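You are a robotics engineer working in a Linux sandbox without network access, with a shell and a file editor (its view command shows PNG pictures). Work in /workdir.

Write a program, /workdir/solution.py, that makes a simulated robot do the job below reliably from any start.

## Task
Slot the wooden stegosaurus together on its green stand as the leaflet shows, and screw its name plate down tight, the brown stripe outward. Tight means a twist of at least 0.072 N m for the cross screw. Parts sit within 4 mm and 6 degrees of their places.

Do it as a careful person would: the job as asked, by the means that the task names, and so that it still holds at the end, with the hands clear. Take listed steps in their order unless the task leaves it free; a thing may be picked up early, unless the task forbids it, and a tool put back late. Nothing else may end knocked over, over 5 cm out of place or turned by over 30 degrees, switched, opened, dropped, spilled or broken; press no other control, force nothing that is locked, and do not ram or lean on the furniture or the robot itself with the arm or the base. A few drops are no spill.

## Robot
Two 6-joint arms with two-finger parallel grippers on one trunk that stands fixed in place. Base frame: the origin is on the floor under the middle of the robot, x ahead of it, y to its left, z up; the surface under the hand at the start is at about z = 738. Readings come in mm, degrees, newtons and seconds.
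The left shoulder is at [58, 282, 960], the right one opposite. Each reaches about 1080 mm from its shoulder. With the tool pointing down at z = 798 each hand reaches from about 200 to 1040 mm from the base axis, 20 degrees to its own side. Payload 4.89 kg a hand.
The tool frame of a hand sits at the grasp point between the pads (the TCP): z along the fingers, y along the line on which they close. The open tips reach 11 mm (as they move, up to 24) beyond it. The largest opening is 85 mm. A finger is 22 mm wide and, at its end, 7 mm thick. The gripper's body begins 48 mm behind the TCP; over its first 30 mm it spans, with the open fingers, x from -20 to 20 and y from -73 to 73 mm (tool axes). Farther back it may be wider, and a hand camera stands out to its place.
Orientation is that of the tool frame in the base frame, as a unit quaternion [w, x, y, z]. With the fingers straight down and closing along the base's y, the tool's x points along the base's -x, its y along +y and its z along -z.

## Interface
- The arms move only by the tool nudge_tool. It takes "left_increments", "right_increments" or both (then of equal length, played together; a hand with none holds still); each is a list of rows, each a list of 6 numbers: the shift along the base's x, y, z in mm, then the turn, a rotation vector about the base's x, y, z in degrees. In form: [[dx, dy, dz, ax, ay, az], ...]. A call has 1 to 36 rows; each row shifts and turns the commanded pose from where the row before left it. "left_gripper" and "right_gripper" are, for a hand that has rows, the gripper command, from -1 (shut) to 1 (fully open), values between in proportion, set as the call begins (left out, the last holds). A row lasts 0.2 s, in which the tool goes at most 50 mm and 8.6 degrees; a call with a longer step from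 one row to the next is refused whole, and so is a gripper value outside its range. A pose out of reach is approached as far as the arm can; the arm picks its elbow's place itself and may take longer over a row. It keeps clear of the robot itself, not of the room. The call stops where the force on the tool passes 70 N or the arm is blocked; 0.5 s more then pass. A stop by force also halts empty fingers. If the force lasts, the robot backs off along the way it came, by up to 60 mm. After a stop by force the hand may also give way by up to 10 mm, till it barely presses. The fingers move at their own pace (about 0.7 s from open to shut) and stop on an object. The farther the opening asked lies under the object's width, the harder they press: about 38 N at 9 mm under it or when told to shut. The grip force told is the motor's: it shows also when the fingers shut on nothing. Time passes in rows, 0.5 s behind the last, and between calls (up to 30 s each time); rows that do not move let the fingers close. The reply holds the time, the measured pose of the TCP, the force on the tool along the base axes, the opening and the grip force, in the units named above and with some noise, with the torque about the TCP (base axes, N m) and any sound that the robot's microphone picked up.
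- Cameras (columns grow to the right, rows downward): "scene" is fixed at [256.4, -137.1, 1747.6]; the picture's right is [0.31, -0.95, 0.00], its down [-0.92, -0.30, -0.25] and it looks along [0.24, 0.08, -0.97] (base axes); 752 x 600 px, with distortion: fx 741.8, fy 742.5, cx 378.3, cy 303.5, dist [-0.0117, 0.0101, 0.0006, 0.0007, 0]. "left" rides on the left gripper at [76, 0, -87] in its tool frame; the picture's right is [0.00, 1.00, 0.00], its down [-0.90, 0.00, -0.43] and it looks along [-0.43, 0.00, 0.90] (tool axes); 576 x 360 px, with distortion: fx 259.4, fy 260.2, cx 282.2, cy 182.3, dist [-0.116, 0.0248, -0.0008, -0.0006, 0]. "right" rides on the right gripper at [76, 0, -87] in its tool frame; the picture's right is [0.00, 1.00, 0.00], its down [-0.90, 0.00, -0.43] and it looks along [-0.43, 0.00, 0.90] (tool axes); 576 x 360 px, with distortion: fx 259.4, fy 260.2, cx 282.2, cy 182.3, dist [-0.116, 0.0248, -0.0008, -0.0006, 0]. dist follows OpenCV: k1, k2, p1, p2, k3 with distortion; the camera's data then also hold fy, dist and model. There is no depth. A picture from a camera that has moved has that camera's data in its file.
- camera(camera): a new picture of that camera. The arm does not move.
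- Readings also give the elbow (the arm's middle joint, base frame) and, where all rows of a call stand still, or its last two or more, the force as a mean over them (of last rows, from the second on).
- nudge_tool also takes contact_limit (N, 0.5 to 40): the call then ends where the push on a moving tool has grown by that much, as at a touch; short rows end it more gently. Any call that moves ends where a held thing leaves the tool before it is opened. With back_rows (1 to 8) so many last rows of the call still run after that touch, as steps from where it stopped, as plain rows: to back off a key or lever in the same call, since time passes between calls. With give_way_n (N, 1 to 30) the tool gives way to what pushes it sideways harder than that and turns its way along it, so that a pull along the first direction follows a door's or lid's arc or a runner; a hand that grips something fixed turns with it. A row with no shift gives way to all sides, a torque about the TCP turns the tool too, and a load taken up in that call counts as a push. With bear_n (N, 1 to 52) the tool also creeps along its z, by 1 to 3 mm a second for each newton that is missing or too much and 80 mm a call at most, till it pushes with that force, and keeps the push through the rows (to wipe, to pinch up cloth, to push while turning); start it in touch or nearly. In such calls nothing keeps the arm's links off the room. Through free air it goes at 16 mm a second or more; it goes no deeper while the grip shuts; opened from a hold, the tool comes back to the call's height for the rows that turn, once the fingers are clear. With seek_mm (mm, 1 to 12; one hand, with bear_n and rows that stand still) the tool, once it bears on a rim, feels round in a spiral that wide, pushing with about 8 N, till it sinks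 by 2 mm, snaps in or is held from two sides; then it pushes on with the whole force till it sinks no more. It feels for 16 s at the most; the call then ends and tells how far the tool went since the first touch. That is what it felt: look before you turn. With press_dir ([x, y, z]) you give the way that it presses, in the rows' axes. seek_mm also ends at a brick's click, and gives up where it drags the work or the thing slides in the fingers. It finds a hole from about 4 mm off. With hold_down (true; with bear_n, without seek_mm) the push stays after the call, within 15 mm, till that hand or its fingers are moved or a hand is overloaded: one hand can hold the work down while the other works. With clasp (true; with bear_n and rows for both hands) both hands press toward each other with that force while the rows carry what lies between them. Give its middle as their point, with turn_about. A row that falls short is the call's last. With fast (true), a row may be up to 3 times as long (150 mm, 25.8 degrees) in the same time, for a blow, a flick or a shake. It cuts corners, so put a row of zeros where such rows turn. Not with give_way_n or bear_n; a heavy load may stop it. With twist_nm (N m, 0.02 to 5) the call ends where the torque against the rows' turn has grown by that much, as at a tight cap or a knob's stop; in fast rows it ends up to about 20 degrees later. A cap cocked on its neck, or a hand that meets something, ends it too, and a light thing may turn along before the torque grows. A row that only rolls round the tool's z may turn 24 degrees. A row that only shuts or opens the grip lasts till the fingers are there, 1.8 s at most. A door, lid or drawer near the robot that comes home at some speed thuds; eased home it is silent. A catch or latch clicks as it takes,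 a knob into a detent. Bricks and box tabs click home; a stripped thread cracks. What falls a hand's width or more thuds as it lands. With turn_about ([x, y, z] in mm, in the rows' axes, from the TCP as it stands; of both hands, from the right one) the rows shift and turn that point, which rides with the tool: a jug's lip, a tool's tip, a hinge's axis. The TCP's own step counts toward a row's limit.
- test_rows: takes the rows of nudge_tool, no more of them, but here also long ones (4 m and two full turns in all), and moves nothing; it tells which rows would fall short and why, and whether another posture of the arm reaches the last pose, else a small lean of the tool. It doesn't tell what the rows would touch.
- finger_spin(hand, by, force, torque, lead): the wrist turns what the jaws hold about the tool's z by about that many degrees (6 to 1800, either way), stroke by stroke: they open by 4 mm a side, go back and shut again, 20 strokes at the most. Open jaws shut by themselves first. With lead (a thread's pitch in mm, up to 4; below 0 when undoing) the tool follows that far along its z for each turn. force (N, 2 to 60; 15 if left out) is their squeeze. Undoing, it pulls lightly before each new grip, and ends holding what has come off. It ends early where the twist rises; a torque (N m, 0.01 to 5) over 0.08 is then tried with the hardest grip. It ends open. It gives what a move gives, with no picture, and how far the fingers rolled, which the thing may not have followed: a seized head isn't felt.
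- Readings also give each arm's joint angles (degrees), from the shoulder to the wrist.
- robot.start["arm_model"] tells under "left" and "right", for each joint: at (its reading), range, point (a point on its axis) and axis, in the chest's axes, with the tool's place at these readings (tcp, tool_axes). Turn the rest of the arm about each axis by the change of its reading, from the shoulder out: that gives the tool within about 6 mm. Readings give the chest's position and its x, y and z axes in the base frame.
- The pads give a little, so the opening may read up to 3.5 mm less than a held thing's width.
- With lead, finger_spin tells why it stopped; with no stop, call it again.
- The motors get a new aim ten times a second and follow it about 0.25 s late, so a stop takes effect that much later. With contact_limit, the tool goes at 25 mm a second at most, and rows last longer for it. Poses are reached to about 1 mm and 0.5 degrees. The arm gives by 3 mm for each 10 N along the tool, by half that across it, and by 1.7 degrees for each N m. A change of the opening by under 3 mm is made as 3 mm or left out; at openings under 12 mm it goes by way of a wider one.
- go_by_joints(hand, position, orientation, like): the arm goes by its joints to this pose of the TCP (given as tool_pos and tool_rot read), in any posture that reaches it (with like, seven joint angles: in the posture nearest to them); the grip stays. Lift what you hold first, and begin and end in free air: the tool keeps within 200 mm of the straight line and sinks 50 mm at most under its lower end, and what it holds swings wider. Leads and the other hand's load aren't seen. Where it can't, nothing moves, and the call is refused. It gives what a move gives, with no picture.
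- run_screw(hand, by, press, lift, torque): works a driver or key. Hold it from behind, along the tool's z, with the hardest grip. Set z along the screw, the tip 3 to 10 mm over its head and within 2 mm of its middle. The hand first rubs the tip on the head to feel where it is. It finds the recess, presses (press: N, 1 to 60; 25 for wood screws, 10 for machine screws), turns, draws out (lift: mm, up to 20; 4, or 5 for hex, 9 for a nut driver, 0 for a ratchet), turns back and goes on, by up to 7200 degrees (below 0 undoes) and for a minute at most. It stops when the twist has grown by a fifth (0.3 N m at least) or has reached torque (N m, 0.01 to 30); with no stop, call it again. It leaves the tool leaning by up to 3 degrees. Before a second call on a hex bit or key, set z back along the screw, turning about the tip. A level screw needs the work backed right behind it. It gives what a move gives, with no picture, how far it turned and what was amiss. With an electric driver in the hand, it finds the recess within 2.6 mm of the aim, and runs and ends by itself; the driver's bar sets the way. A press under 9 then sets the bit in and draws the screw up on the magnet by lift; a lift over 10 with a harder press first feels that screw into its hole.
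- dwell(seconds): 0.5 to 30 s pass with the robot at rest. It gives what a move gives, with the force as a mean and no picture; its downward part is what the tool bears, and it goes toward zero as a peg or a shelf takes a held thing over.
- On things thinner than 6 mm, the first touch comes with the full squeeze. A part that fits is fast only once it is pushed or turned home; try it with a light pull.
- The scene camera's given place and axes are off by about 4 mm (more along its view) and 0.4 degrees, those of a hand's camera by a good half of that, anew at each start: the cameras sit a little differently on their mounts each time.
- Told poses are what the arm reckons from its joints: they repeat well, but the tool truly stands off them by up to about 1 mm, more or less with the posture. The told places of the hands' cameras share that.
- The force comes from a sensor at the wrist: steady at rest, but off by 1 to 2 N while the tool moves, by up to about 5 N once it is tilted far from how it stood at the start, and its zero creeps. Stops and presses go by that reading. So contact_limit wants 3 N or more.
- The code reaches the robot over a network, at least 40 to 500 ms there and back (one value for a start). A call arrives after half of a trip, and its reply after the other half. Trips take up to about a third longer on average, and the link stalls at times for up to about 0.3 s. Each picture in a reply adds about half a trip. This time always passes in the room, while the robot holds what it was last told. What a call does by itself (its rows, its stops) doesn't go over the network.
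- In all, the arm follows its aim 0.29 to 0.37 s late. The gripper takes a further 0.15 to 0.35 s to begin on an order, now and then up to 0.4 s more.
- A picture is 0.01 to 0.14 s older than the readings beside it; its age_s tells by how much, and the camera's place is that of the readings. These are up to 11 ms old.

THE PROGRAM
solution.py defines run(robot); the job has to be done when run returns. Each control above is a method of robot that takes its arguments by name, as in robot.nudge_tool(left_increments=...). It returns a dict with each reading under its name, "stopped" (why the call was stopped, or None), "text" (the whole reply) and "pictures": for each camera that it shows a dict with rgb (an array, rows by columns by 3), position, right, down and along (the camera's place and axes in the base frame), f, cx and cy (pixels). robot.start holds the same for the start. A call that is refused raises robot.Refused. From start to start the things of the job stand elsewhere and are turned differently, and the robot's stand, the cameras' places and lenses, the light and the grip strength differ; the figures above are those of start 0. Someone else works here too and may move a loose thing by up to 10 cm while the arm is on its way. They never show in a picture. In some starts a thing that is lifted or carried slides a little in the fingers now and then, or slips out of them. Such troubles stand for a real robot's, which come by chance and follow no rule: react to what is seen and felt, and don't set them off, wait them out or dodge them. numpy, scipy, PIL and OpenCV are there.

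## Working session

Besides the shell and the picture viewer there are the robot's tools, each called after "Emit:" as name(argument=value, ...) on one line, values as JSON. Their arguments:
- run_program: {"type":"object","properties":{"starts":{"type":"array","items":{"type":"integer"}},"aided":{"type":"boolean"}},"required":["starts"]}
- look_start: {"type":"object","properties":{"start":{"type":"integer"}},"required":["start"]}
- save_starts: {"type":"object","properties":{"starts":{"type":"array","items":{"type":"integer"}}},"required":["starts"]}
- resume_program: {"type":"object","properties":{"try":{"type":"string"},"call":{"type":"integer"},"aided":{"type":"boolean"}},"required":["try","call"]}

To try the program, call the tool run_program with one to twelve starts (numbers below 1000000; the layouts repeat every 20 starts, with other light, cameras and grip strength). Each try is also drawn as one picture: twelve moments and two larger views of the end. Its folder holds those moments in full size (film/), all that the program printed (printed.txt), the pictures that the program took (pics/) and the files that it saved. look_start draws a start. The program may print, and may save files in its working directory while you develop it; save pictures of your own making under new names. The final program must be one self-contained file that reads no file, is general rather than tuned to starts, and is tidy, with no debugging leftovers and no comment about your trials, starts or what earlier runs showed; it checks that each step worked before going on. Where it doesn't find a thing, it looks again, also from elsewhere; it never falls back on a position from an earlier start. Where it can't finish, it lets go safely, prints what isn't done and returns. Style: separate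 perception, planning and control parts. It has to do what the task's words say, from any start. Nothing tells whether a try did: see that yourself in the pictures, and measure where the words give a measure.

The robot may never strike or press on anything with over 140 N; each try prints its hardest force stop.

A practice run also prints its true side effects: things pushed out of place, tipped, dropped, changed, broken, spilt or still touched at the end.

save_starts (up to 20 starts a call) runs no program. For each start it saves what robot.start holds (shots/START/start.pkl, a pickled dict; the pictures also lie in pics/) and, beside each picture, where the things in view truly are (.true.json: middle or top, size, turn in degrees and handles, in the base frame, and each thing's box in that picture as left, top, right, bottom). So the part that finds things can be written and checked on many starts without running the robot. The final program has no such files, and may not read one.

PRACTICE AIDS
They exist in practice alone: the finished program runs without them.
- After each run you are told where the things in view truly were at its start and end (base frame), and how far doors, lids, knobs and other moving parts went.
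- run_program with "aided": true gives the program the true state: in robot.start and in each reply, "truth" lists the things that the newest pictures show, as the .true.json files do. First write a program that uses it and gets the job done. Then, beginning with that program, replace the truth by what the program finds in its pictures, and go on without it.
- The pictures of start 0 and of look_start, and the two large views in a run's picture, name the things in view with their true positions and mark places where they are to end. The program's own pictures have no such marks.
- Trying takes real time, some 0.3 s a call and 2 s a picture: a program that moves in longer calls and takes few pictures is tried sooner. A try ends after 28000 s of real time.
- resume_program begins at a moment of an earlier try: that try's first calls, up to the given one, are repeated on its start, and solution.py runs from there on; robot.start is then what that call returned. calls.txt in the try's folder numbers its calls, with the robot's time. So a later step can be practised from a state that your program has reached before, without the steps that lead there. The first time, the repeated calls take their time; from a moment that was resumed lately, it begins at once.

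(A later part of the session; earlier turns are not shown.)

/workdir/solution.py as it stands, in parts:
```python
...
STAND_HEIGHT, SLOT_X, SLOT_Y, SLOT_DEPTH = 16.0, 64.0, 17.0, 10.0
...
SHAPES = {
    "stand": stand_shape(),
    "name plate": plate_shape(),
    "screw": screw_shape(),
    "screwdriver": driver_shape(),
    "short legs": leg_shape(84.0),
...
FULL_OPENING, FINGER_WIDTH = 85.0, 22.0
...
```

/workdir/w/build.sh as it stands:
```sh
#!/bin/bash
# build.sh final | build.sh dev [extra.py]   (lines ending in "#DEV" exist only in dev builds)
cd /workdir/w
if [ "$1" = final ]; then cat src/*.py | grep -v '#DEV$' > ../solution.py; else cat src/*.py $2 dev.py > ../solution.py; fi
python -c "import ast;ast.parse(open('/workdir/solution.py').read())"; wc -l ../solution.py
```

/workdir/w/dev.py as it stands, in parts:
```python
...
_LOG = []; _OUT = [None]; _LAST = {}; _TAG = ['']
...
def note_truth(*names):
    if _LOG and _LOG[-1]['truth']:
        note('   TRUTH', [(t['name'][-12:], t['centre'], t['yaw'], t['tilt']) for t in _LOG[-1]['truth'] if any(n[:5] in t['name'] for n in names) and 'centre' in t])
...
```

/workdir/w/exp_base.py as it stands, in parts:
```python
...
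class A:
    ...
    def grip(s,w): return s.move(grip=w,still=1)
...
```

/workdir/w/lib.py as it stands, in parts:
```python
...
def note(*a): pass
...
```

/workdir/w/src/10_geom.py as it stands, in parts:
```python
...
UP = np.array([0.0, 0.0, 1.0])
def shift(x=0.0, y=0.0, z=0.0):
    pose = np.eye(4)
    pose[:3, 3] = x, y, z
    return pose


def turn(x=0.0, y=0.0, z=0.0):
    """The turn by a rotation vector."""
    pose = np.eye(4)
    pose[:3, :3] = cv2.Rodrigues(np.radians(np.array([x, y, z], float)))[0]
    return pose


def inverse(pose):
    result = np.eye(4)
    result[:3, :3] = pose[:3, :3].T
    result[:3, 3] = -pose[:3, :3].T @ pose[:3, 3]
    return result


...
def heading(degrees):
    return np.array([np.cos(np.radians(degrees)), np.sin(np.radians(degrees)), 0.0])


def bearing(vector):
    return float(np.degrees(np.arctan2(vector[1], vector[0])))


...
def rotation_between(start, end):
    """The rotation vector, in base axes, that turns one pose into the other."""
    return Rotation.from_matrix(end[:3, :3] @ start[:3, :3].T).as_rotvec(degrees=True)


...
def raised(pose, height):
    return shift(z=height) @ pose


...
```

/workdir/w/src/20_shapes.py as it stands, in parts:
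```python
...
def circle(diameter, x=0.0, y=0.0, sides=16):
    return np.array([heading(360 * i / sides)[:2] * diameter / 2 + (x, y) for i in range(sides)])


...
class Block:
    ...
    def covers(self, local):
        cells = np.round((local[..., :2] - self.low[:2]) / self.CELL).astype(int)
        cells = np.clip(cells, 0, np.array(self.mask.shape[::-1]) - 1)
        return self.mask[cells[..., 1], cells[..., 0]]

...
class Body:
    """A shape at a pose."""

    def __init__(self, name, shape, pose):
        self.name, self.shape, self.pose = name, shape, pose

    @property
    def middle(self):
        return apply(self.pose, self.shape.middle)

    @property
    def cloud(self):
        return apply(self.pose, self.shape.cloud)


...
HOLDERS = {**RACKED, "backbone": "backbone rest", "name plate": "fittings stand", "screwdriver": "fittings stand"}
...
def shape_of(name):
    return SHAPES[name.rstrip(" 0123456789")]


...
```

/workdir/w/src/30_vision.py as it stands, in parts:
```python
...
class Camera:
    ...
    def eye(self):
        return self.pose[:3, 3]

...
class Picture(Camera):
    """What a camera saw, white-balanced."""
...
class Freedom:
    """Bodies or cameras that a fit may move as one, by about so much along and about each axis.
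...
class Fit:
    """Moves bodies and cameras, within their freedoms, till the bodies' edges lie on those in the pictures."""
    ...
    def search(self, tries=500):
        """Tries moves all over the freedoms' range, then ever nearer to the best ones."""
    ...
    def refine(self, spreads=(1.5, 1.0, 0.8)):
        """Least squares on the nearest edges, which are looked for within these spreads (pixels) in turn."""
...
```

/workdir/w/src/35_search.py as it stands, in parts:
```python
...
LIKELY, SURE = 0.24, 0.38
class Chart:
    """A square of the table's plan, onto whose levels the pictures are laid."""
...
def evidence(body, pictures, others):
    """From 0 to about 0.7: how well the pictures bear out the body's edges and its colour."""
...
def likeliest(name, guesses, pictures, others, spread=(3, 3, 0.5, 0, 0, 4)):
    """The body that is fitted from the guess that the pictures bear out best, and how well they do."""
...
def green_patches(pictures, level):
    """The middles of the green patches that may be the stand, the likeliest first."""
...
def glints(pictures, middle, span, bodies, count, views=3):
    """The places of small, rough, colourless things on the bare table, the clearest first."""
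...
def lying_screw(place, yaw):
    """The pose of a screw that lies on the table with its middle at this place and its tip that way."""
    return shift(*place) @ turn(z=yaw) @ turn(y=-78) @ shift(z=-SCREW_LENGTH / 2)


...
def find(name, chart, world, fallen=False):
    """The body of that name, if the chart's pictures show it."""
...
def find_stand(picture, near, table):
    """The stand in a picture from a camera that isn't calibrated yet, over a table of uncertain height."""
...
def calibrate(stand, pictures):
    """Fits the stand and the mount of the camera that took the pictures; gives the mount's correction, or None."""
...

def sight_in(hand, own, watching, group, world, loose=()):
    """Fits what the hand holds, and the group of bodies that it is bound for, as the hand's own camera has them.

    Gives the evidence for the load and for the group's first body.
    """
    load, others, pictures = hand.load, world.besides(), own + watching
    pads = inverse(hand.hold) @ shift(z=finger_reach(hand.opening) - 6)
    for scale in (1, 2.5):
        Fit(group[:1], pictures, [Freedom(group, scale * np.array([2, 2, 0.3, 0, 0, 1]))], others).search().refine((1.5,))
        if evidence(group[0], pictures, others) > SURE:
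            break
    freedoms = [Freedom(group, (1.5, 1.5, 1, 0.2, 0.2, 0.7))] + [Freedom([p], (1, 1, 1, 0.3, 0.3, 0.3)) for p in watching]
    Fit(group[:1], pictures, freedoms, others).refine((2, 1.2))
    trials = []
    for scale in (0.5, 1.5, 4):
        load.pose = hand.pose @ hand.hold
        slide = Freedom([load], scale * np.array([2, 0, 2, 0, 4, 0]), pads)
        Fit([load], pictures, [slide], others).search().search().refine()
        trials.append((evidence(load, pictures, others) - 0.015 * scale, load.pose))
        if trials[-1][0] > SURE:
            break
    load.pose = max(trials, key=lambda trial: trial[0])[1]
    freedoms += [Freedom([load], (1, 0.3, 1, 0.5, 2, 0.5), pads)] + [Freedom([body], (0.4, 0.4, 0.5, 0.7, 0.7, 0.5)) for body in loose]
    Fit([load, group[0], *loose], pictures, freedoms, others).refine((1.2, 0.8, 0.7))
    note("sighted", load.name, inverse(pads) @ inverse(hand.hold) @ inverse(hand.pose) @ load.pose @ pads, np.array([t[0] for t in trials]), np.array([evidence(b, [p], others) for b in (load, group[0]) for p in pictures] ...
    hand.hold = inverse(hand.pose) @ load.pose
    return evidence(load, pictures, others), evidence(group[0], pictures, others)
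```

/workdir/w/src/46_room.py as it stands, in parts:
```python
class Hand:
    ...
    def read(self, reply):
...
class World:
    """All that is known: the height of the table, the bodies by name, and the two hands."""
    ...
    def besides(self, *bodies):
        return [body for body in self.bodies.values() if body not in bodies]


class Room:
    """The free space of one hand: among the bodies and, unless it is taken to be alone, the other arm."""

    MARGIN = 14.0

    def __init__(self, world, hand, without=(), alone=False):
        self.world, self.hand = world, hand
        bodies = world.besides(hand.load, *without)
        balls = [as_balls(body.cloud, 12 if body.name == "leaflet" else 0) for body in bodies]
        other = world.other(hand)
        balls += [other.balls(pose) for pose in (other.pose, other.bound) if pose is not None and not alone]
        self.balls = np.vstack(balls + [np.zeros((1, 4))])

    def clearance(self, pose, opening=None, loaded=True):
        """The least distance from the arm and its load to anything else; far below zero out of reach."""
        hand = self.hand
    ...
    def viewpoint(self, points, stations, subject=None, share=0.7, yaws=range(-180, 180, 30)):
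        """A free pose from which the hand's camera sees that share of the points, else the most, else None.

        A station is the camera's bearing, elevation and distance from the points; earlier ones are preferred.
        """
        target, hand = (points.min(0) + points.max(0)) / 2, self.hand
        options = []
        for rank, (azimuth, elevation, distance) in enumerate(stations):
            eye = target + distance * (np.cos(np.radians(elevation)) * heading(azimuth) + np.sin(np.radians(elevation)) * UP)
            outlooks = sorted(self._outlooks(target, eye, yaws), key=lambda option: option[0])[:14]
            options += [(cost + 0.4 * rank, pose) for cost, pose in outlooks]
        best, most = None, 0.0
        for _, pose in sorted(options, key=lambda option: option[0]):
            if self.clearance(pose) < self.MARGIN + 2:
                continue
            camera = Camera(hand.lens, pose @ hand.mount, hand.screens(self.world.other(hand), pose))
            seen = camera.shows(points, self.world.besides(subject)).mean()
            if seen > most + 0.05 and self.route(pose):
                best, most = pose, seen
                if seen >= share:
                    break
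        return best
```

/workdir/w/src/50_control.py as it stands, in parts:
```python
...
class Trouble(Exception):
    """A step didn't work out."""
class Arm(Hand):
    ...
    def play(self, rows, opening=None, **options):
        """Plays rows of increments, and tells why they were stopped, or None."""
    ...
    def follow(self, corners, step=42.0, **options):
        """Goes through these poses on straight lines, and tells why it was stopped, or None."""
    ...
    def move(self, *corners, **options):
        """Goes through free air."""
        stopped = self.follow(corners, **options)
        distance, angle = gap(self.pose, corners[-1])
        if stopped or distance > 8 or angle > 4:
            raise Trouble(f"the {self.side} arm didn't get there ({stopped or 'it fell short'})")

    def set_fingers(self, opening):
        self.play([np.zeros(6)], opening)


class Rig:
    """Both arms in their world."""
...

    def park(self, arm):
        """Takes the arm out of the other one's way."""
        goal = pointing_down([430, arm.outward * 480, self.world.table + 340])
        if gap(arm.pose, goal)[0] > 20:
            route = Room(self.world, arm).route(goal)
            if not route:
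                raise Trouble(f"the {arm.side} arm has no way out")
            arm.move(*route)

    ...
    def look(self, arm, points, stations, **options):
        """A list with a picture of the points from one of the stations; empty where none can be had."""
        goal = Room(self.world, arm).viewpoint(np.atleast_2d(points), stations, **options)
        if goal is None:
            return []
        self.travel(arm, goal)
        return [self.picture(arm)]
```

```bash
cd /workdir/w; python - <<'E'
s=open('src/20_shapes.py').read()
s=s.replace('''    """A shape at a pose."""

    def __init__(self, name, shape, pose):
        self.name, self.shape, self.pose = name, shape, pose
''','''    """A shape at a pose, and the body that it sits in, if any."""

    def __init__(self, name, shape, pose):
        self.name, self.shape, self.pose, self.base = name, shape, pose, None
''')
open('src/20_shapes.py','w').write(s)

s=open('src/46_room.py').read()
s=s.replace('''        return [body for body in self.bodies.values() if body not in bodies]
''','''        return [body for body in self.bodies.values() if body not in bodies]

    def group(self, body):
        """What the body sits in, or else the body itself, followed by all that sits in that."""
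        base = body.base or body
        return [base] + [other for other in self.bodies.values() if other.base is base]

    def enter(self, body):
        """Takes note of a body that was found; what sat in it before is taken to have moved with it."""
        known = self.bodies.setdefault(body.name, body)
        for other in self.bodies.values():
            if other.base is known:
                other.pose = body.pose @ inverse(known.pose) @ other.pose
        known.pose, holder = body.pose, self.bodies.get(HOLDERS.get(body.name))
        upright = known.pose[2, 2] > 0.99
        known.base = holder if holder and upright and holder.shape.box.distance(known.pose[None, :3, 3])[0] < 0 else None
        return known
''')
open('src/46_room.py','w').write(s)

s=open('src/35_search.py').read()
s=s.replace('''def sight_in(''','''def refit(body, pictures, world):
    """Fits a body anew near where it was, first along with what it sits in, and gives the evidence for it."""
    others, level = world.besides(), inverse(body.pose) @ shift(*body.middle)
    sway = 90 / body.shape.radius
    fitted = [body, body.base] if body.base else [body]
    Fit(fitted, pictures, [Freedom(dict.fromkeys([body, *world.group(body)]), (1.5, 1.5, 0.3, 0, 0, sway), level)], others).search().refine()
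    Fit([body], pictures, [Freedom([body], (0.7, 0.7, 0.3, 0.5, 0.5, sway / 3), level)], others).refine()
    return evidence(body, pictures, others)


def find_screw(name, place, pictures, others):
    """The screw that lies at about this place, if close pictures show one."""
    guesses = [lying_screw(place, yaw) for yaw in range(0, 360, 30)]
    screw, score = likeliest(name, guesses, pictures, others, (2, 2, 0.3, 0, 0, 10))
    note("screw", place, score, screw and screw.pose) #DEV
    return screw if score > LIKELY else None


def sight_in(''')
open('src/35_search.py','w').write(s)

s=open('src/50_control.py').read()
s=s.replace('''        self.play([np.zeros(6)], opening)
''','''        if abs(opening - self.width) > 1.5:
            self.play([np.zeros(6)], opening)

    def feel(self, goal, step=5.0, limit=4.0):
        """Goes gently toward the goal, and tells whether a touch ended that."""
        return bool(self.follow([goal], step, contact_limit=limit))

    def settle(self, goal, way=-UP):
        """Comes to the goal along this way, in stages that each make up for the miss of the one before."""
        left = (goal[:3, 3] - self.pose[:3, 3]) @ way
        for distance in (0.6 * left, 0.3 * min(left, 10), 0):
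            if self.feel(shift(*(-distance * way)) @ goal, 5.0 if distance > 3 else 2.0):
                return True
        return False

    def grasp(self, part, width):
        """Shuts the fingers on a part, and tells whether they hold something of that width."""
        self.set_fingers(0)
        if not max(width - 4, 1.5) < self.width < width + 4:
            return False
        offset = (inverse(self.pose) @ part.pose)[:3, 3]
        self.load, self.hold, part.base = part, inverse(self.pose) @ part.pose, None
        return True

    def let_go(self):
        self.load = self.hold = self.bound = None
        self.set_fingers(self.width + 13)
''')
open('src/50_control.py','w').write(s)
E
```

```text
(no output)
```

```bash
cd /workdir/w; python - <<'E'
s=open('src/50_control.py').read()
a=s.index("    def grasp("); b=s.index("    def let_go(")
s=s[:a]+'''    def grasp(self, part, grip):
        """Shuts the fingers, which square the part between them, and tells whether they hold it."""
        self.set_fingers(0)
        note("grasp", part.name, self.width, grip.width, self.force) #DEV
        if not max(grip.width - 4, 1.5) < self.width < grip.width + 4:
            return False
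        miss = inverse(part.pose @ grip.tool) @ self.pose
        self.hold = inverse(grip.tool @ shift(miss[0, 3], 0, miss[2, 3]) @ turn(y=rotation_between(np.eye(4), miss)[1]))
        self.load, part.pose, part.base = part, self.pose @ self.hold, None
        return True

'''+s[b:]
open('src/50_control.py','w').write(s)
E
cat > src/55_lookout.py <<'E'


class Lookout:
    """Takes the cameras about, and keeps the world up to date with what they see."""

    STOCK = ("leaflet", "backbone", "backbone rest", "orange rib", "yellow rib", "red rib", "blue rib", "tail spikes",
             *RACKS, "tall legs", "short legs", "screwdriver", "fittings stand", "name plate", "head")
    OVERVIEW = [(180, 80, 440), (180, 70, 450), (180, 55, 450)]

    def __init__(self, rig):
        self.rig, self.world = rig, rig.world
        self.screw_places = []

    def survey(self):
        """Calibrates both cameras on the stand and finds the things around it."""
        pictures = []
        for arm in self.rig.arms:
            arm.move(raised(arm.pose, max(0.0, self.world.table + 340 - arm.pose[2, 3])), opening=FULL_OPENING)
        for arm in self.rig.arms:
            self.rig.park(self.world.other(arm))
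            pictures += self._calibrate(arm) + self._sweep(arm)
        chart = Chart(pictures, self.middle, 480)
        for name in self.STOCK:
            body = find(name, chart, self.world)
            if body:
                self.world.enter(body)
        for body in self.world.besides():
            self.world.enter(body)
        self.screw_places = glints(pictures, self.middle, 430, self.world.besides(), 10)

    @property
    def middle(self):
        return np.r_[self.world.bodies["stand"].middle[:2], self.world.table + 3.3]

    def _stand_places(self, arm):
        level = self.world.table + STAND_HEIGHT
        if "stand" in self.world.bodies:
            yield self.world.bodies["stand"].pose[:3, 3]
        yield from green_patches([Picture(data) for data in self.rig.robot.start["pictures"].values()], level)[:3]
        for y in (0, 300, -300):
            yield from green_patches(self.rig.look(arm, [650, y, level], self.OVERVIEW), level)[:2]

    def _calibrate(self, arm):
        for place in self._stand_places(arm):
            _TAG[0] = "cal" #DEV
            pictures = self.rig.look(arm, place, self.OVERVIEW)
            stand = pictures and find_stand(pictures[0], place, self.world.table)
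            if not stand:
                continue
            for yaw, elevation in ((-160, 88), (-90, 65), (0, 65), (45, 88), (90, 65)):
                stations = [(arm.outward * yaw + 180, elevation, 250), (180, 80, 250), (180, 65, 250)]
                pictures += self.rig.look(arm, stand.pose[:3, 3], stations, yaws=[arm.outward * yaw], subject=self.world.bodies.get("stand"))
            correction = calibrate(stand, pictures)
            if correction is not None:
                arm.correction = correction
                self.world.table = self.world.enter(stand).pose[2, 3] - STAND_HEIGHT
                return pictures
        raise Trouble("the stand wasn't found")

    def _sweep(self, arm, swing=0):
        """Pictures of the arm's half of the table."""
        _TAG[0] = "sweep" #DEV
        ahead = bearing(self.world.bodies["stand"].pose[:3, 0]) % 180 - 90
        yaw, pictures = ahead + arm.outward * swing, []
        for forward, sideways, elevation in ((-100, 90, 80), (-70, 290, 70), (110, 290, 65), (140, 90, 65)):
            place = self.middle + forward * heading(ahead) + arm.outward * sideways * heading(ahead + 90)
            stations = [(yaw + 180, elevation, 300), (yaw + 180, 88, 300), (180, 60, 330)]
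            pictures += self.rig.look(arm, place + 30 * UP, stations, yaws=[yaw, yaw + 30, yaw - 30], share=0)
        return pictures

    def close_ups(self, points, distance, subject=None):
        """Pictures of the points from several sides, by the nearer hand if it gets there."""
        _TAG[0] = "close" #DEV
        points = np.atleast_2d(points)
        for arm in sorted(self.rig.free_arms(), key=lambda arm: -arm.outward * points[0, 1]):
            self.rig.make_room(arm, points[0])
            pictures = []
            for azimuth in (180, 60, -60):
                stations = [(azimuth + swing, elevation, distance * scale) for scale in (1, 1.4)
                            for elevation in (65, 80, 50) for swing in (0, 35, -35)]
                pictures += self.rig.look(arm, points, stations, subject=subject)
            if pictures:
                return pictures
        return []

    def _searches(self, place):
        """Ever wider sets of pictures, each with the middle and the span of what it covers."""
        if place is not None:
            place = np.r_[place[:2], self.middle[2]]
            yield self.close_ups(place + 60 * UP, 230), place, 220
        for swing in (0, -70, 70):
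            pictures = []
            for arm in self.rig.free_arms():
                self.rig.park(self.world.other(arm))
                pictures += self.rig.look(arm, self.middle + 130 * UP, [(180 + swing, 80, 300)], share=0) + self._sweep(arm, swing)
            yield pictures, self.middle, 480

    def locate(self, name):
        """The body of that name, which is searched for unless its place is known."""
        return self.world.bodies.get(name) or self.search(name)

    def search(self, name):
        """Finds a thing anew: round its last known place first, then all over the table."""
        known = self.world.bodies.get(name)
        searches = self._searches(known.middle if known else None)
        body = self._search_screw(name, searches) if shape_of(name) is SHAPES["screw"] else self._search_part(name, searches)
        if not body:
            raise Trouble(f"the {name} wasn't found")
        return self.world.enter(body)

    def _search_part(self, name, searches):
        for pictures, middle, span in searches:
            body = pictures and find(name, Chart(pictures, middle, span), self.world, fallen=name in SEATS)
            if body:
                return body
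        return None

    def _search_screw(self, name, searches):
        known = self.world.bodies.pop(name, None)
        fresh = (place for pictures, middle, span in searches if pictures
                 for place in glints(pictures, middle, min(span, 430), self.world.besides(), 5, 2))
        noted = (self.screw_places.pop(0) for _ in range(len(self.screw_places) * (not known)))
        for place in itertools.chain(noted, fresh):
            screw = find_screw(name, place, self.close_ups(place + circle(16, sides=6) @ np.eye(3)[:2], 150), self.world.besides())
            note_truth("cross") #DEV
            if screw:
                return screw
        return None
E
python - <<'E'
s=open('/workdir/w/src/50_control.py').read()
s=s.replace('''    def park(self, arm):''','''    def free_arms(self):
        return [arm for arm in self.arms if not arm.load]

    def make_room(self, arm, place):
        """Parks the other arm if it is near a place where this one has to work."""
        other = self.world.other(arm)
        if other.outward * (other.pose[1, 3] - place[1]) < 330:
            self.park(other)

    def park(self, arm):''')
open('/workdir/w/src/50_control.py','w').write(s)
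s=open('/workdir/w/src/46_room.py').read()
s=s.replace("        best, most = None, 0.0\n        for _, pose in sorted(options","        best, most = None, 0.0 if share else -1.0\n        for _, pose in sorted(options")
open('/workdir/w/src/46_room.py','w').write(s)
E
cat > x_screws.py <<'E'


def run(robot):
    rig = Rig(robot); w = rig.world; look = Lookout(rig)
    look.survey()
    note('places', np.array(look.screw_places), np.array(glints.scores))
    for place in look.screw_places[:6]:
        P = look.close_ups(place + circle(16, sides=6) @ np.eye(3)[:2], 150)
        for l in _LOG[len(_LOG) - len(P):]: l['place'] = place
        find_screw('screw 1', place, P, w.besides()); note_truth('cross')
E
./build.sh dev x_screws.py
```

```text
1811 ../solution.py
```

Emit:
run_program(starts=[20,21,22,25,26,27,30,32], aided=true)

```text
start 20: the program ran to its end; ended at 216 s after 80 calls; force stops 0; side effects: press leaflet was pushed out of place; picture: runs/015_start20/film.png
truly, at the start (base frame, mm): dinosaur stand middle [522.0, -134.0, 755.0], turned -91.0 degrees; short leg frame middle [594.0, -404.0, 793.0], turned -22.0 degrees; tall leg frame middle [511.0, 207.0, 802.0], turned 43.0 degrees; red rib middle [444.0, 144.0, 790.0], turned 43.0 degrees; orange rib middle [551.0, -387.0, 800.0], turned -22.0 degrees; yellow rib middle [477.0, 175.0, 796.0], turned 43.0 degrees; blue rib middle [410.0, 113.0, 783.0], turned 43.0 degrees; tail spike piece middle [508.0, -370.0, 775.0], turned -22.0 degrees; dinosaur backbone middle [643.0, -105.0, 799.0], turned -81.0 degrees; dinosaur head middle [603.0, 96.0, 759.0], turned -165.0 degrees; name plate middle [378.0, -76.0, 769.0], turned -81.0 degrees; cross screw middle [322.0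, -94.0, 751.0], turned -156.0 degrees; cross screw middle [325.0, -3.0, 751.0], turned 136.0 degrees; slotted stand middle [551.0, -387.0, 754.0], turned -112.0 degrees; stubby screwdriver middle [410.0, -277.0, 800.0], turned 95.0 degrees; backbone rest middle [641.0, -92.0, 778.0], turned -81.0 degrees
truly, at the end (base frame, mm): dinosaur stand middle [522.0, -134.0, 755.0], turned -91.0 degrees; short leg frame middle [594.0, -404.0, 793.0], turned -22.0 degrees; tall leg frame middle [511.0, 207.0, 802.0], turned 43.0 degrees; red rib middle [444.0, 144.0, 790.0], turned 43.0 degrees; orange rib middle [551.0, -387.0, 800.0], turned -22.0 degrees; yellow rib middle [477.0, 175.0, 796.0], turned 43.0 degrees; blue rib middle [410.0, 113.0, 783.0], turned 43.0 degrees; tail spike piece middle [508.0, -370.0, 775.0], turned -22.0 degrees; dinosaur backbone middle [643.0, -105.0, 799.0], turned -81.0 degrees; dinosaur head middle [603.0, 96.0, 759.0], turned -165.0 degrees; name plate middle [378.0, -76.0, 769.0], turned -81.0 degrees; cross screw middle [322.0, -94.0, 751.0], turned -156.0 degrees; cross screw middle [397.0, -17.0, 751.0], turned -128.0 degrees; stubby screwdriver middle [410.0, -277.0, 800.0], turned 95.0 degrees; fittings stand middle [393.0, -171.0, 765.0], turned -81.0 degrees; slotted stand middle [551.0, -387.0, 754.0], turned -112.0 degrees

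start 21: the program ran to its end; ended at 218 s after 84 calls; force stops 0; side effects: none; picture: runs/015_start21/film.png
truly, at the start (base frame, mm): dinosaur stand middle [545.0, 64.0, 742.0], turned -83.0 degrees; short leg frame middle [631.0, -146.0, 780.0], turned 14.0 degrees; tall leg frame middle [599.0, 320.0, 789.0], turned 4.0 degrees; red rib middle [507.0, 313.0, 777.0], turned 4.0 degrees; orange rib middle [586.0, -157.0, 787.0], turned 14.0 degrees; yellow rib middle [553.0, 316.0, 783.0], turned 4.0 degrees; blue rib middle [461.0, 309.0, 770.0], turned 4.0 degrees; tail spike piece middle [541.0, -168.0, 762.0], turned 14.0 degrees; dinosaur backbone middle [680.0, 134.0, 786.0], turned -84.0 degrees; dinosaur head middle [489.0, 221.0, 746.0], turned -4.0 degrees; name plate middle [406.0, 87.0, 756.0], turned -75.0 degrees; cross screw middle [631.0, 89.0, 738.0], turned 32.0 degrees; cross screw middle [750.0, 36.0, 738.0], turned 136.0 degrees; stubby screwdriver middle [459.0, -110.0, 786.0], turned 101.0 degrees; red round brick middle [540.0, 527.0, 746.0], turned 98.0 degrees; slotted stand middle [530.0, 314.0, 741.0], turned -86.0 degrees
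truly, at the end (base frame, mm): dinosaur stand middle [545.0, 64.0, 742.0], turned -83.0 degrees; tall leg frame middle [599.0, 320.0, 789.0], turned 4.0 degrees; red rib middle [507.0, 313.0, 777.0], turned 4.0 degrees; orange rib middle [586.0, -157.0, 787.0], turned 14.0 degrees; yellow rib middle [553.0, 316.0, 783.0], turned 4.0 degrees; blue rib middle [461.0, 309.0, 770.0], turned 4.0 degrees; tail spike piece middle [541.0, -168.0, 762.0], turned 14.0 degrees; dinosaur backbone middle [680.0, 134.0, 786.0], turned -84.0 degrees; dinosaur head middle [489.0, 221.0, 746.0], turned -4.0 degrees; name plate middle [406.0, 87.0, 756.0], turned -75.0 degrees; cross screw middle [631.0, 89.0, 738.0], turned 32.0 degrees; cross screw middle [750.0, 36.0, 738.0], turned 136.0 degrees; stubby screwdriver middle [459.0, -110.0, 786.0], turned 101.0 degrees; fittings stand middle [432.0, -6.0, 752.0], turned -75.0 degrees; slotted stand middle [586.0, -157.0, 741.0], turned -76.0 degrees; backbone rest middle [679.0, 148.0, 765.0], turned -84.0 degrees

start 22: the program ran to its end; ended at 116 s after 47 calls; force stops 0; side effects: none; picture: runs/015_start22/film.png
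truly, at the start (base frame, mm): dinosaur stand middle [470.0, -174.0, 743.0], turned -86.0 degrees; short leg frame middle [497.0, -341.0, 781.0], turned -4.0 degrees; tall leg frame middle [509.0, 91.0, 790.0], turned -33.0 degrees; red rib middle [432.0, 141.0, 778.0], turned -33.0 degrees; orange rib middle [451.0, -338.0, 788.0], turned -4.0 degrees; yellow rib middle [470.0, 116.0, 784.0], turned -33.0 degrees; blue rib middle [393.0, 166.0, 771.0], turned -33.0 degrees; tail spike piece middle [405.0, -335.0, 763.0], turned -4.0 degrees; dinosaur backbone middle [634.0, -197.0, 787.0], turned -98.0 degrees; dinosaur head middle [579.0, -79.0, 747.0], turned -101.0 degrees; name plate middle [356.0, -174.0, 757.0], turned -94.0 degrees; cross screw middle [593.0, -36.0, 739.0], turned -62.0 degrees; cross screw middle [439.0, -41.0, 739.0], turned -60.0 degrees; red round brick middle [557.0, 313.0, 747.0], turned 85.0 degrees; purple two-by-two brick middle [559.0, 375.0, 747.0], turned -91.0 degrees; white two-by-three brick middle [478.0, 356.0, 747.0], turned -94.0 degrees
truly, at the end (base frame, mm): dinosaur stand middle [470.0, -174.0, 743.0], turned -86.0 degrees; short leg frame middle [497.0, -341.0, 781.0], turned -4.0 degrees; tall leg frame middle [509.0, 91.0, 790.0], turned -33.0 degrees; red rib middle [432.0, 141.0, 778.0], turned -33.0 degrees; orange rib middle [451.0, -338.0, 788.0], turned -4.0 degrees; yellow rib middle [470.0, 116.0, 784.0], turned -33.0 degrees; blue rib middle [393.0, 166.0, 771.0], turned -33.0 degrees; tail spike piece middle [405.0, -335.0, 763.0], turned -4.0 degrees; dinosaur backbone middle [634.0, -197.0, 787.0], turned -98.0 degrees; dinosaur head middle [579.0, -79.0, 747.0], turned -101.0 degrees; name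 plate middle [356.0, -174.0, 757.0], turned -94.0 degrees; cross screw middle [593.0, -36.0, 739.0], turned -62.0 degrees; cross screw middle [439.0, -41.0, 739.0], turned -60.0 degrees; slotted stand middle [451.0, 128.0, 742.0], turned -123.0 degrees; fittings stand middle [350.0, -270.0, 753.0], turned -94.0 degrees; pink two-by-three brick middle [416.0, 434.0, 747.0], turned -93.0 degrees
(3)[:2], 150)
  File "solution.py", line 1713, in close_ups
    pictures += self.rig.look(arm, points, stations, subject=subject)
                ~~~~~~~~~~~~~^^^^^^^^^^^^^^^^^^^^^^^^^^^^^^^^^^^^^^^^
  File "solution.py", line 1631, in look
    self.travel(arm, goal)
    ~~~~~~~~~~~^^^^^^^^^^^
  File "solution.py", line 1624, in travel
    arm.move(*route, **options)
    ~~~~~~~~^^^^^^^^^^^^^^^^^^^
  File "solution.py", line 1552, in move
    raise Trouble(f"the {self.side} arm didn't get there ({stopped or 'it fell short'})")
<run_path>.Trouble: the right arm didn't get there (it fell short)

start 25: the program ran to its end; ended at 237 s after 84 calls; force stops 0; side effects: none; picture: runs/015_start25/film.png
truly, at the start (base frame, mm): dinosaur stand middle [734.0, -125.0, 758.0], turned -70.0 degrees; short leg frame middle [924.0, -342.0, 796.0], turned 0.0 degrees; tall leg frame middle [819.0, 176.0, 804.0], turned 17.0 degrees; red rib middle [731.0, 149.0, 793.0], turned 17.0 degrees; orange rib middle [878.0, -343.0, 803.0], turned 0.0 degrees; yellow rib middle [775.0, 163.0, 798.0], turned 17.0 degrees; blue rib middle [687.0, 136.0, 786.0], turned 17.0 degrees; tail spike piece middle [832.0, -343.0, 778.0], turned 0.0 degrees; dinosaur backbone middle [871.0, -109.0, 802.0], turned -80.0 degrees; dinosaur head middle [807.0, 75.0, 761.0],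 turned 82.0 degrees; name plate middle [595.0, -55.0, 772.0], turned -86.0 degrees; cross screw middle [733.0, 35.0, 753.0], turned 103.0 degrees; cross screw middle [553.0, 10.0, 753.0], turned -123.0 degrees; stubby screwdriver middle [608.0, -259.0, 802.0], turned 90.0 degrees; white two-by-three brick middle [601.0, 342.0, 762.0], turned -78.0 degrees; fittings stand middle [602.0, -151.0, 768.0], turned -86.0 degrees
truly, at the end (base frame, mm): dinosaur stand middle [734.0, -125.0, 758.0], turned -70.0 degrees; short leg frame middle [924.0, -342.0, 796.0], turned 0.0 degrees; tall leg frame middle [819.0, 176.0, 804.0], turned 17.0 degrees; red rib middle [731.0, 149.0, 793.0], turned 17.0 degrees; orange rib middle [878.0, -343.0, 803.0], turned 0.0 degrees; yellow rib middle [775.0, 163.0, 798.0], turned 17.0 degrees; blue rib middle [687.0, 136.0, 786.0], turned 17.0 degrees; tail spike piece middle [832.0, -343.0, 778.0], turned 0.0 degrees; dinosaur backbone middle [871.0, -109.0, 802.0], turned -80.0 degrees; dinosaur head middle [807.0, 75.0, 761.0], turned 82.0 degrees; name plate middle [595.0, -55.0, 772.0], turned -86.0 degrees; cross screw middle [733.0, 35.0, 753.0], turned 103.0 degrees; cross screw middle [553.0, 10.0, 753.0], turned -123.0 degrees; fittings stand middle [602.0, -151.0, 768.0], turned -86.0 degrees; stubby screwdriver middle [608.0, -259.0, 802.0], turned 90.0 degrees; backbone rest middle [868.0, -95.0, 780.0], turned -80.0 degrees

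start 26: the program ran to its end; ended at 222 s after 79 calls; force stops 0; side effects: none; picture: runs/015_start26/film.png
truly, at the start (base frame, mm): dinosaur stand middle [439.0, -73.0, 740.0], turned -86.0 degrees; short leg frame middle [509.0, -323.0, 778.0], turned 6.0 degrees; tall leg frame middle [550.0, 232.0, 787.0], turned 12.0 degrees; red rib middle [461.0, 212.0, 775.0], turned 12.0 degrees; orange rib middle [463.0, -327.0, 785.0], turned 6.0 degrees; yellow rib middle [506.0, 222.0, 781.0], turned 12.0 degrees; blue rib middle [416.0, 202.0, 768.0], turned 12.0 degrees; tail spike piece middle [417.0, -332.0, 760.0], turned 6.0 degrees; dinosaur backbone middle [560.0, -40.0, 784.0], turned -90.0 degrees; dinosaur head middle [408.0, 76.0, 744.0], turned -47.0 degrees; name plate middle [308.0, -11.0, 754.0], turned -92.0 degrees; cross screw middle [467.0, -234.0, 736.0], turned 23.0 degrees; cross screw middle [536.0, -257.0, 736.0], turned 137.0 degrees; ladybird board middle [630.0, -533.0, 749.0], turned -88.0 degrees; slotted stand middle [483.0, 217.0, 739.0], turned -78.0 degrees; daisy blotter middle [540.0, -536.0, 746.0], turned -88.0 degrees
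truly, at the end (base frame, mm): dinosaur stand middle [439.0, -73.0, 740.0], turned -86.0 degrees; short leg frame middle [509.0, -323.0, 778.0], turned 6.0 degrees; tall leg frame middle [550.0, 232.0, 787.0], turned 12.0 degrees; red rib middle [461.0, 212.0, 775.0], turned 12.0 degrees; orange rib middle [463.0, -327.0, 785.0], turned 6.0 degrees; yellow rib middle [506.0, 222.0, 781.0], turned 12.0 degrees; blue rib middle [416.0, 202.0, 768.0], turned 12.0 degrees; tail spike piece middle [417.0, -332.0, 760.0], turned 6.0 degrees; dinosaur backbone middle [560.0, -40.0, 784.0], turned -90.0 degrees; dinosaur head middle [408.0, 76.0, 744.0], turned -47.0 degrees; name plate middle [308.0, -11.0, 754.0], turned -92.0 degrees; cross screw middle [467.0, -234.0, 736.0], turned 23.0 degrees; cross screw middle [536.0, -257.0, 736.0], turned 137.0 degrees; fittings stand middle [304.0, -107.0, 750.0], turned -92.0 degrees; stubby screwdriver middle [300.0, -214.0, 785.0], turned 84.0 degrees; slotted stand middle [483.0, 217.0, 739.0], turned -78.0 degrees
e(3)[:2], 150)
  File "solution.py", line 1713, in close_ups
    pictures += self.rig.look(arm, points, stations, subject=subject)
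                ~~~~~~~~~~~~~^^^^^^^^^^^^^^^^^^^^^^^^^^^^^^^^^^^^^^^^
  File "solution.py", line 1631, in look
    self.travel(arm, goal)
    ~~~~~~~~~~~^^^^^^^^^^^
  File "solution.py", line 1624, in travel
    arm.move(*route, **options)
    ~~~~~~~~^^^^^^^^^^^^^^^^^^^
  File "solution.py", line 1552, in move
    raise Trouble(f"the {self.side} arm didn't get there ({stopped or 'it fell short'})")
<run_path>.Trouble: the left arm didn't get there (it fell short)

start 27: the program ran to its end; ended at 194 s after 82 calls; force stops 0; side effects: none; picture: runs/015_start27/film.png
truly, at the start (base frame, mm): dinosaur stand middle [526.0, -180.0, 756.0], turned -102.0 degrees; short leg frame middle [555.0, -441.0, 794.0], turned -44.0 degrees; tall leg frame middle [610.0, -1.0, 802.0], turned -19.0 degrees; red rib middle [523.0, 29.0, 791.0], turned -19.0 degrees; orange rib middle [522.0, -410.0, 801.0], turned -44.0 degrees; yellow rib middle [567.0, 14.0, 796.0], turned -19.0 degrees; blue rib middle [480.0, 44.0, 784.0], turned -19.0 degrees; tail spike piece middle [489.0, -378.0, 776.0], turned -44.0 degrees; dinosaur backbone middle [650.0, -254.0, 800.0], turned -103.0 degrees; dinosaur head middle [443.0, 127.0, 759.0], turned -175.0 degrees; name plate middle [386.0, -144.0, 770.0], turned -106.0 degrees; cross screw middle [375.0, -464.0, 751.0], turned -158.0 degrees; cross screw middle [349.0, -42.0, 751.0], turned -153.0 degrees; stegosaurus leaflet middle [834.0, -351.0, 880.0], turned -88.0 degrees; backbone rest middle [653.0, -241.0, 778.0], turned -103.0 degrees; slotted stand middle [522.0, -410.0, 755.0], turned -134.0 degrees
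truly, at the end (base frame, mm): dinosaur stand middle [526.0, -180.0, 756.0], turned -102.0 degrees; short leg frame middle [555.0, -441.0, 794.0], turned -44.0 degrees; tall leg frame middle [610.0, -1.0, 802.0], turned -19.0 degrees; red rib middle [523.0, 29.0, 791.0], turned -19.0 degrees; orange rib middle [522.0, -410.0, 801.0], turned -44.0 degrees; yellow rib middle [567.0, 14.0, 796.0], turned -19.0 degrees; blue rib middle [480.0, 44.0, 784.0], turned -19.0 degrees; tail spike piece middle [489.0, -378.0, 776.0], turned -44.0 degrees; dinosaur backbone middle [650.0, -254.0, 800.0], turned -103.0 degrees; dinosaur head middle [443.0, 127.0, 759.0], turned -175.0 degrees; name plate middle [386.0, -144.0, 770.0], turned -106.0 degrees; cross screw middle [375.0, -464.0, 751.0], turned -158.0 degrees; cross screw middle [349.0, -42.0, 751.0], turned -153.0 degrees; corrugated card middle [433.0, -699.0, 762.0], turned -95.0 degrees; stubby screwdriver middle [330.0, -340.0, 800.0], turned 70.0 degrees; daisy blotter middle [523.0, -707.0, 761.0], turned -95.0 degrees

start 30: the program did not end by itself; ended at 68 s after 44 calls; force stops 0; side effects: none; picture: runs/015_start30/film.png
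truly, at the start (base frame, mm): dinosaur stand middle [696.0, -62.0, 752.0], turned 90.0 degrees; short leg frame middle [655.0, -352.0, 790.0], turned -30.0 degrees; tall leg frame middle [775.0, 162.0, 799.0], turned 2.0 degrees; red rib middle [683.0, 158.0, 787.0], turned 2.0 degrees; orange rib middle [615.0, -329.0, 797.0], turned -30.0 degrees; yellow rib middle [729.0, 160.0, 793.0], turned 2.0 degrees; blue rib middle [637.0, 156.0, 780.0], turned 2.0 degrees; tail spike piece middle [575.0, -307.0, 772.0], turned -30.0 degrees; dinosaur backbone middle [833.0, -30.0, 796.0], turned -84.0 degrees; dinosaur head middle [664.0, 247.0, 756.0], turned 77.0 degrees; name plate middle [580.0, -7.0, 766.0], turned -99.0 degrees; cross screw middle [595.0, 89.0, 748.0], turned 165.0 degrees; cross screw middle [771.0, -280.0, 748.0], turned 152.0 degrees; stubby screwdriver middle [546.0, -208.0, 796.0], turned 77.0 degrees; red round brick middle [745.0, 374.0, 756.0], turned 91.0 degrees; white two-by-three brick middle [661.0, 410.0, 756.0], turned -89.0 degrees
truly, at the end (base frame, mm): dinosaur stand middle [696.0, -62.0, 752.0], turned 90.0 degrees; short leg frame middle [655.0, -352.0, 790.0], turned -30.0 degrees; tall leg frame middle [775.0, 162.0, 799.0], turned 2.0 degrees; red rib middle [683.0, 158.0, 787.0], turned 2.0 degrees; orange rib middle [615.0, -329.0, 797.0], turned -30.0 degrees; yellow rib middle [729.0, 160.0, 793.0], turned 2.0 degrees; blue rib middle [637.0, 156.0, 780.0], turned 2.0 degrees; tail spike piece middle [575.0, -307.0, 772.0], turned -30.0 degrees; dinosaur backbone middle [833.0, -30.0, 796.0], turned -84.0 degrees; dinosaur head middle [664.0, 247.0, 756.0], turned 77.0 degrees; name plate middle [580.0, -7.0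, 766.0], turned -99.0 degrees; cross screw middle [595.0, 89.0, 748.0], turned 165.0 degrees; cross screw middle [771.0, -280.0, 748.0], turned 152.0 degrees; stegosaurus leaflet middle [987.0, -74.0, 877.0], turned -86.0 degrees; backbone rest middle [832.0, -17.0, 775.0], turned -84.0 degrees; stubby screwdriver middle [546.0, -208.0, 796.0], turned 77.0 degrees

start 32: the program ran to its end; ended at 192 s after 80 calls; force stops 0; side effects: none; picture: runs/015_start32/film.png
truly, at the start (base frame, mm): dinosaur stand middle [720.0, 34.0, 754.0], turned -88.0 degrees; short leg frame middle [805.0, -225.0, 792.0], turned 1.0 degrees; tall leg frame middle [860.0, 289.0, 800.0], turned -5.0 degrees; red rib middle [768.0, 297.0, 789.0], turned -5.0 degrees; orange rib middle [759.0, -226.0, 799.0], turned 1.0 degrees; yellow rib middle [814.0, 293.0, 794.0], turned -5.0 degrees; blue rib middle [722.0, 301.0, 782.0], turned -5.0 degrees; tail spike piece middle [713.0, -227.0, 774.0], turned 1.0 degrees; dinosaur backbone middle [873.0, 8.0, 798.0], turned -97.0 degrees; dinosaur head middle [724.0, 183.0, 757.0], turned 105.0 degrees; name plate middle [585.0, 41.0, 768.0], turned -101.0 degrees; cross screw middle [700.0, -110.0, 750.0], turned 58.0 degrees; cross screw middle [602.0, -278.0, 749.0], turned -165.0 degrees; stubby screwdriver middle [545.0, -159.0, 798.0], turned 75.0 degrees; fittings stand middle [566.0, -53.0, 764.0], turned -101.0 degrees; slotted stand middle [759.0, -226.0, 753.0], turned -89.0 degrees
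truly, at the end (base frame, mm): dinosaur stand middle [720.0, 34.0, 754.0], turned -88.0 degrees; short leg frame middle [805.0, -225.0, 792.0], turned 1.0 degrees; tall leg frame middle [860.0, 289.0, 800.0], turned -5.0 degrees; red rib middle [768.0, 297.0, 789.0], turned -5.0 degrees; orange rib middle [759.0, -226.0, 799.0], turned 1.0 degrees; yellow rib middle [814.0, 293.0, 794.0], turned -5.0 degrees; blue rib middle [722.0, 301.0, 782.0], turned -5.0 degrees; tail spike piece middle [713.0, -227.0, 774.0], turned 1.0 degrees; dinosaur backbone middle [873.0, 8.0, 798.0], turned -97.0 degrees; dinosaur head middle [724.0, 183.0, 757.0], turned 105.0 degrees; name plate middle [585.0, 41.0, 768.0], turned -101.0 degrees; cross screw middle [700.0, -110.0, 750.0], turned 58.0 degrees; cross screw middle [602.0, -278.0, 749.0], turned -165.0 degrees; corrugated card middle [660.0, -455.0, 760.0], turned -94.0 degrees; fittings stand middle [566.0, -53.0, 764.0], turned -101.0 degrees; daisy blotter middle [750.0, -460.0, 759.0], turned -94.0 degrees
```

```bash
cd /workdir/runs; grep -v TRUTH 015_start20/out.txt | cut -c1-230; echo; for s in 22 26; do grep -v -e find -e TRUTH 015_start$s/out.txt | grep -e '>' -e screw | cut -c1-400; tail -2 015_start$s/calls.txt | cut -c1-300; done; cat 015_start30/printed.txt | tail; tail -3 015_start30/out.txt; ls 015_start30; grep -h cpu 015*/out.txt
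```

```text
   8.7 c5 p1 stand 0.68 [522.74 -133.59 758.15 | 0.00 0.00 -90.75]
  26.6 c15 p6 calibrated [522.23 -133.83 763.42 | 0.00 0.00 -90.96] [-0.70 -0.33 -1.48 | -0.18 -0.08 0.21] [0.71 0.63 0.71 0.71 0.61 0.77]
  43.8 c26 p11 stand 0.65 [524.36 -134.90 756.62 | 0.00 0.00 -91.00]
  61.8 c36 p16 calibrated [522.70 -133.83 763.38 | 0.00 0.00 -90.83] [-1.09 -2.17 -5.97 | -0.32 0.26 -0.03] [0.64 0.54 0.62 0.57 0.52 0.61]
  72.1 c44 p20 find leaflet 0.70 [696.11 17.30 747.63 | 0.00 0.00 -81.74]
  72.1 c44 p20 find backbone 0.51 [641.37 -92.05 759.71 | 0.00 0.00 -81.07]
  72.1 c44 p20 find backbone rest 0.59 [641.70 -91.85 747.76 | 0.00 0.00 -81.14]
  72.1 c44 p20 find orange rib 0.40 [551.89 -386.77 751.82 | 0.00 0.00 158.02]
  72.1 c44 p20 find yellow rib 0.46 [477.56 175.28 751.72 | 0.00 0.00 43.06]
  72.1 c44 p20 find red rib 0.48 [443.74 144.00 751.58 | 0.00 0.00 43.19]
  72.1 c44 p20 find blue rib 0.51 [410.24 112.50 751.58 | 0.00 0.00 42.64]
  72.1 c44 p20 find tail spikes 0.45 [508.92 -369.65 751.51 | 0.00 0.00 -21.40]
  72.1 c44 p20 find long rack 0.59 [460.45 159.78 747.55 | 0.00 0.00 43.13]
  72.1 c44 p20 find short rack 0.60 [551.61 -386.83 747.31 | 0.00 0.00 -21.64]
  72.1 c44 p20 find tall legs 0.54 [510.95 206.71 751.81 | 0.00 0.00 42.83]
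  72.1 c44 p20 find short legs 0.48 [594.67 -403.83 751.23 | 0.00 0.00 -21.47]
  72.1 c44 p20 find screwdriver 0.28 [411.28 -281.41 750.28 | 0.00 0.00 76.30]
  72.1 c44 p20 find fittings stand 0.51 [393.35 -171.54 747.05 | 0.00 0.00 -80.61]
  72.1 c44 p20 find name plate 0.23 [377.94 -75.96 767.20 | 0.00 0.00 99.22]
  72.1 c44 p20 find head 0.63 [603.06 96.69 747.63 | 0.00 0.00 -165.24]
  72.1 c44 p20 places [[ 326.7    -5.83  750.68]
 [ 325.2   -95.83  750.68]
 [ 838.2  -548.83  750.68]
 [ 281.7   -49.33  750.68]
 [ 590.7  -227.83  750.68]
 [ 458.7  -272.83  750.68]] [1.05 0.68 0.41 0.23 0.18 0.17 0.12 0.12 0.11 0.11]
 112.1 c50 p23 screw [326.7   -5.83 750.68] 0.32 [325.07 5.56 749.02 | 0.00 -78.00 88.80]
 130.3 c56 p26 screw [325.2  -95.83 750.68] 0.33 [315.40 -89.93 749.00 | 0.00 -78.00 151.48]
 155.2 c62 p29 screw [ 838.2  -548.83  750.68] 0.16 [832.79 -543.98 749.03 | 0.00 -78.00 147.99]
 177.4 c68 p32 screw [281.7  -49.33 750.68] 0.20 [288.34 -51.03 749.03 | 0.00 -78.00 -2.90]
 198.2 c74 p35 screw [ 590.7  -227.83  750.68] 0.19 [590.55 -219.30 749.02 | -0.00 -78.00 63.32]
 215.6 c80 p38 screw [ 458.7  -272.83  750.68] 0.13 [463.97 -276.12 749.00 | 0.00 -78.00 -28.21]
 215.6 c80 p38 cpu 66.97

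 115.5 c47 p21    > nudge_tool {} ["right hand out of reach, approached as far as the arm can: row 5 (row 5: the arm would meet the robot's body; short by 2.0 mm and 7.0 degrees)"]
<run_path>.Trouble: the right arm didn't get there (it fell short)
46 111.5 s camera
47 115.5 s nudge_tool
 107.8 c50 p23 screw [ 538.92 -258.33  737.89] 0.40 [530.88 -252.11 736.24 | 0.00 -78.00 138.09]
 130.7 c56 p26 screw [ 466.92 -235.83  737.89] 0.37 [469.16 -226.86 736.26 | 0.00 -78.00 78.43]
 164.9 c64 p29 screw [423.42  50.67 737.89] 0.14 [426.13 44.69 736.23 | 0.00 -78.00 -59.64]
 192.8 c71 p32 screw [ 582.42 -193.83  737.89] 0.15 [573.94 -200.09 736.22 | 0.00 -78.00 -150.34]
 216.4 c78 p35 screw [436.92  64.17 737.89] 0.17 [430.29 71.98 736.24 | 0.00 -78.00 128.16]
 222.2 c79 p35    > nudge_tool {} ["left hand out of reach, approached as far as the arm can: row 12 (row 12: the arm would meet the robot's body; short by 16.0 mm and 6.0 degrees)"]
<run_path>.Trouble: the left arm didn't get there (it fell short)
78 217.2 s camera
79 222.2 s nudge_tool
  67.8 c44 p20 find fittings stand 0.39 [564.21 -102.12 742.46 | 0.00 0.00 -99.26]
  67.8 c44 p20 find name plate 0.48 [579.88 -6.75 762.95 | 0.00 0.00 -99.49]
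  67.8 c44 p20 find head 0.53 [664.44 246.88 743.02 | 0.00 0.00 78.20]
calls.txt
film
film.png
out.txt
pics
printed.txt
solution.py
 215.6 c80 p38 cpu 66.97
 217.6 c84 p38 cpu 77.74
 115.5 c47 p21 cpu 56.25
 235.9 c84 p38 cpu 68.15
 222.2 c79 p35 cpu 74.34
 193.2 c82 p38 cpu 71.72
 191.6 c80 p38 cpu 92.14
```

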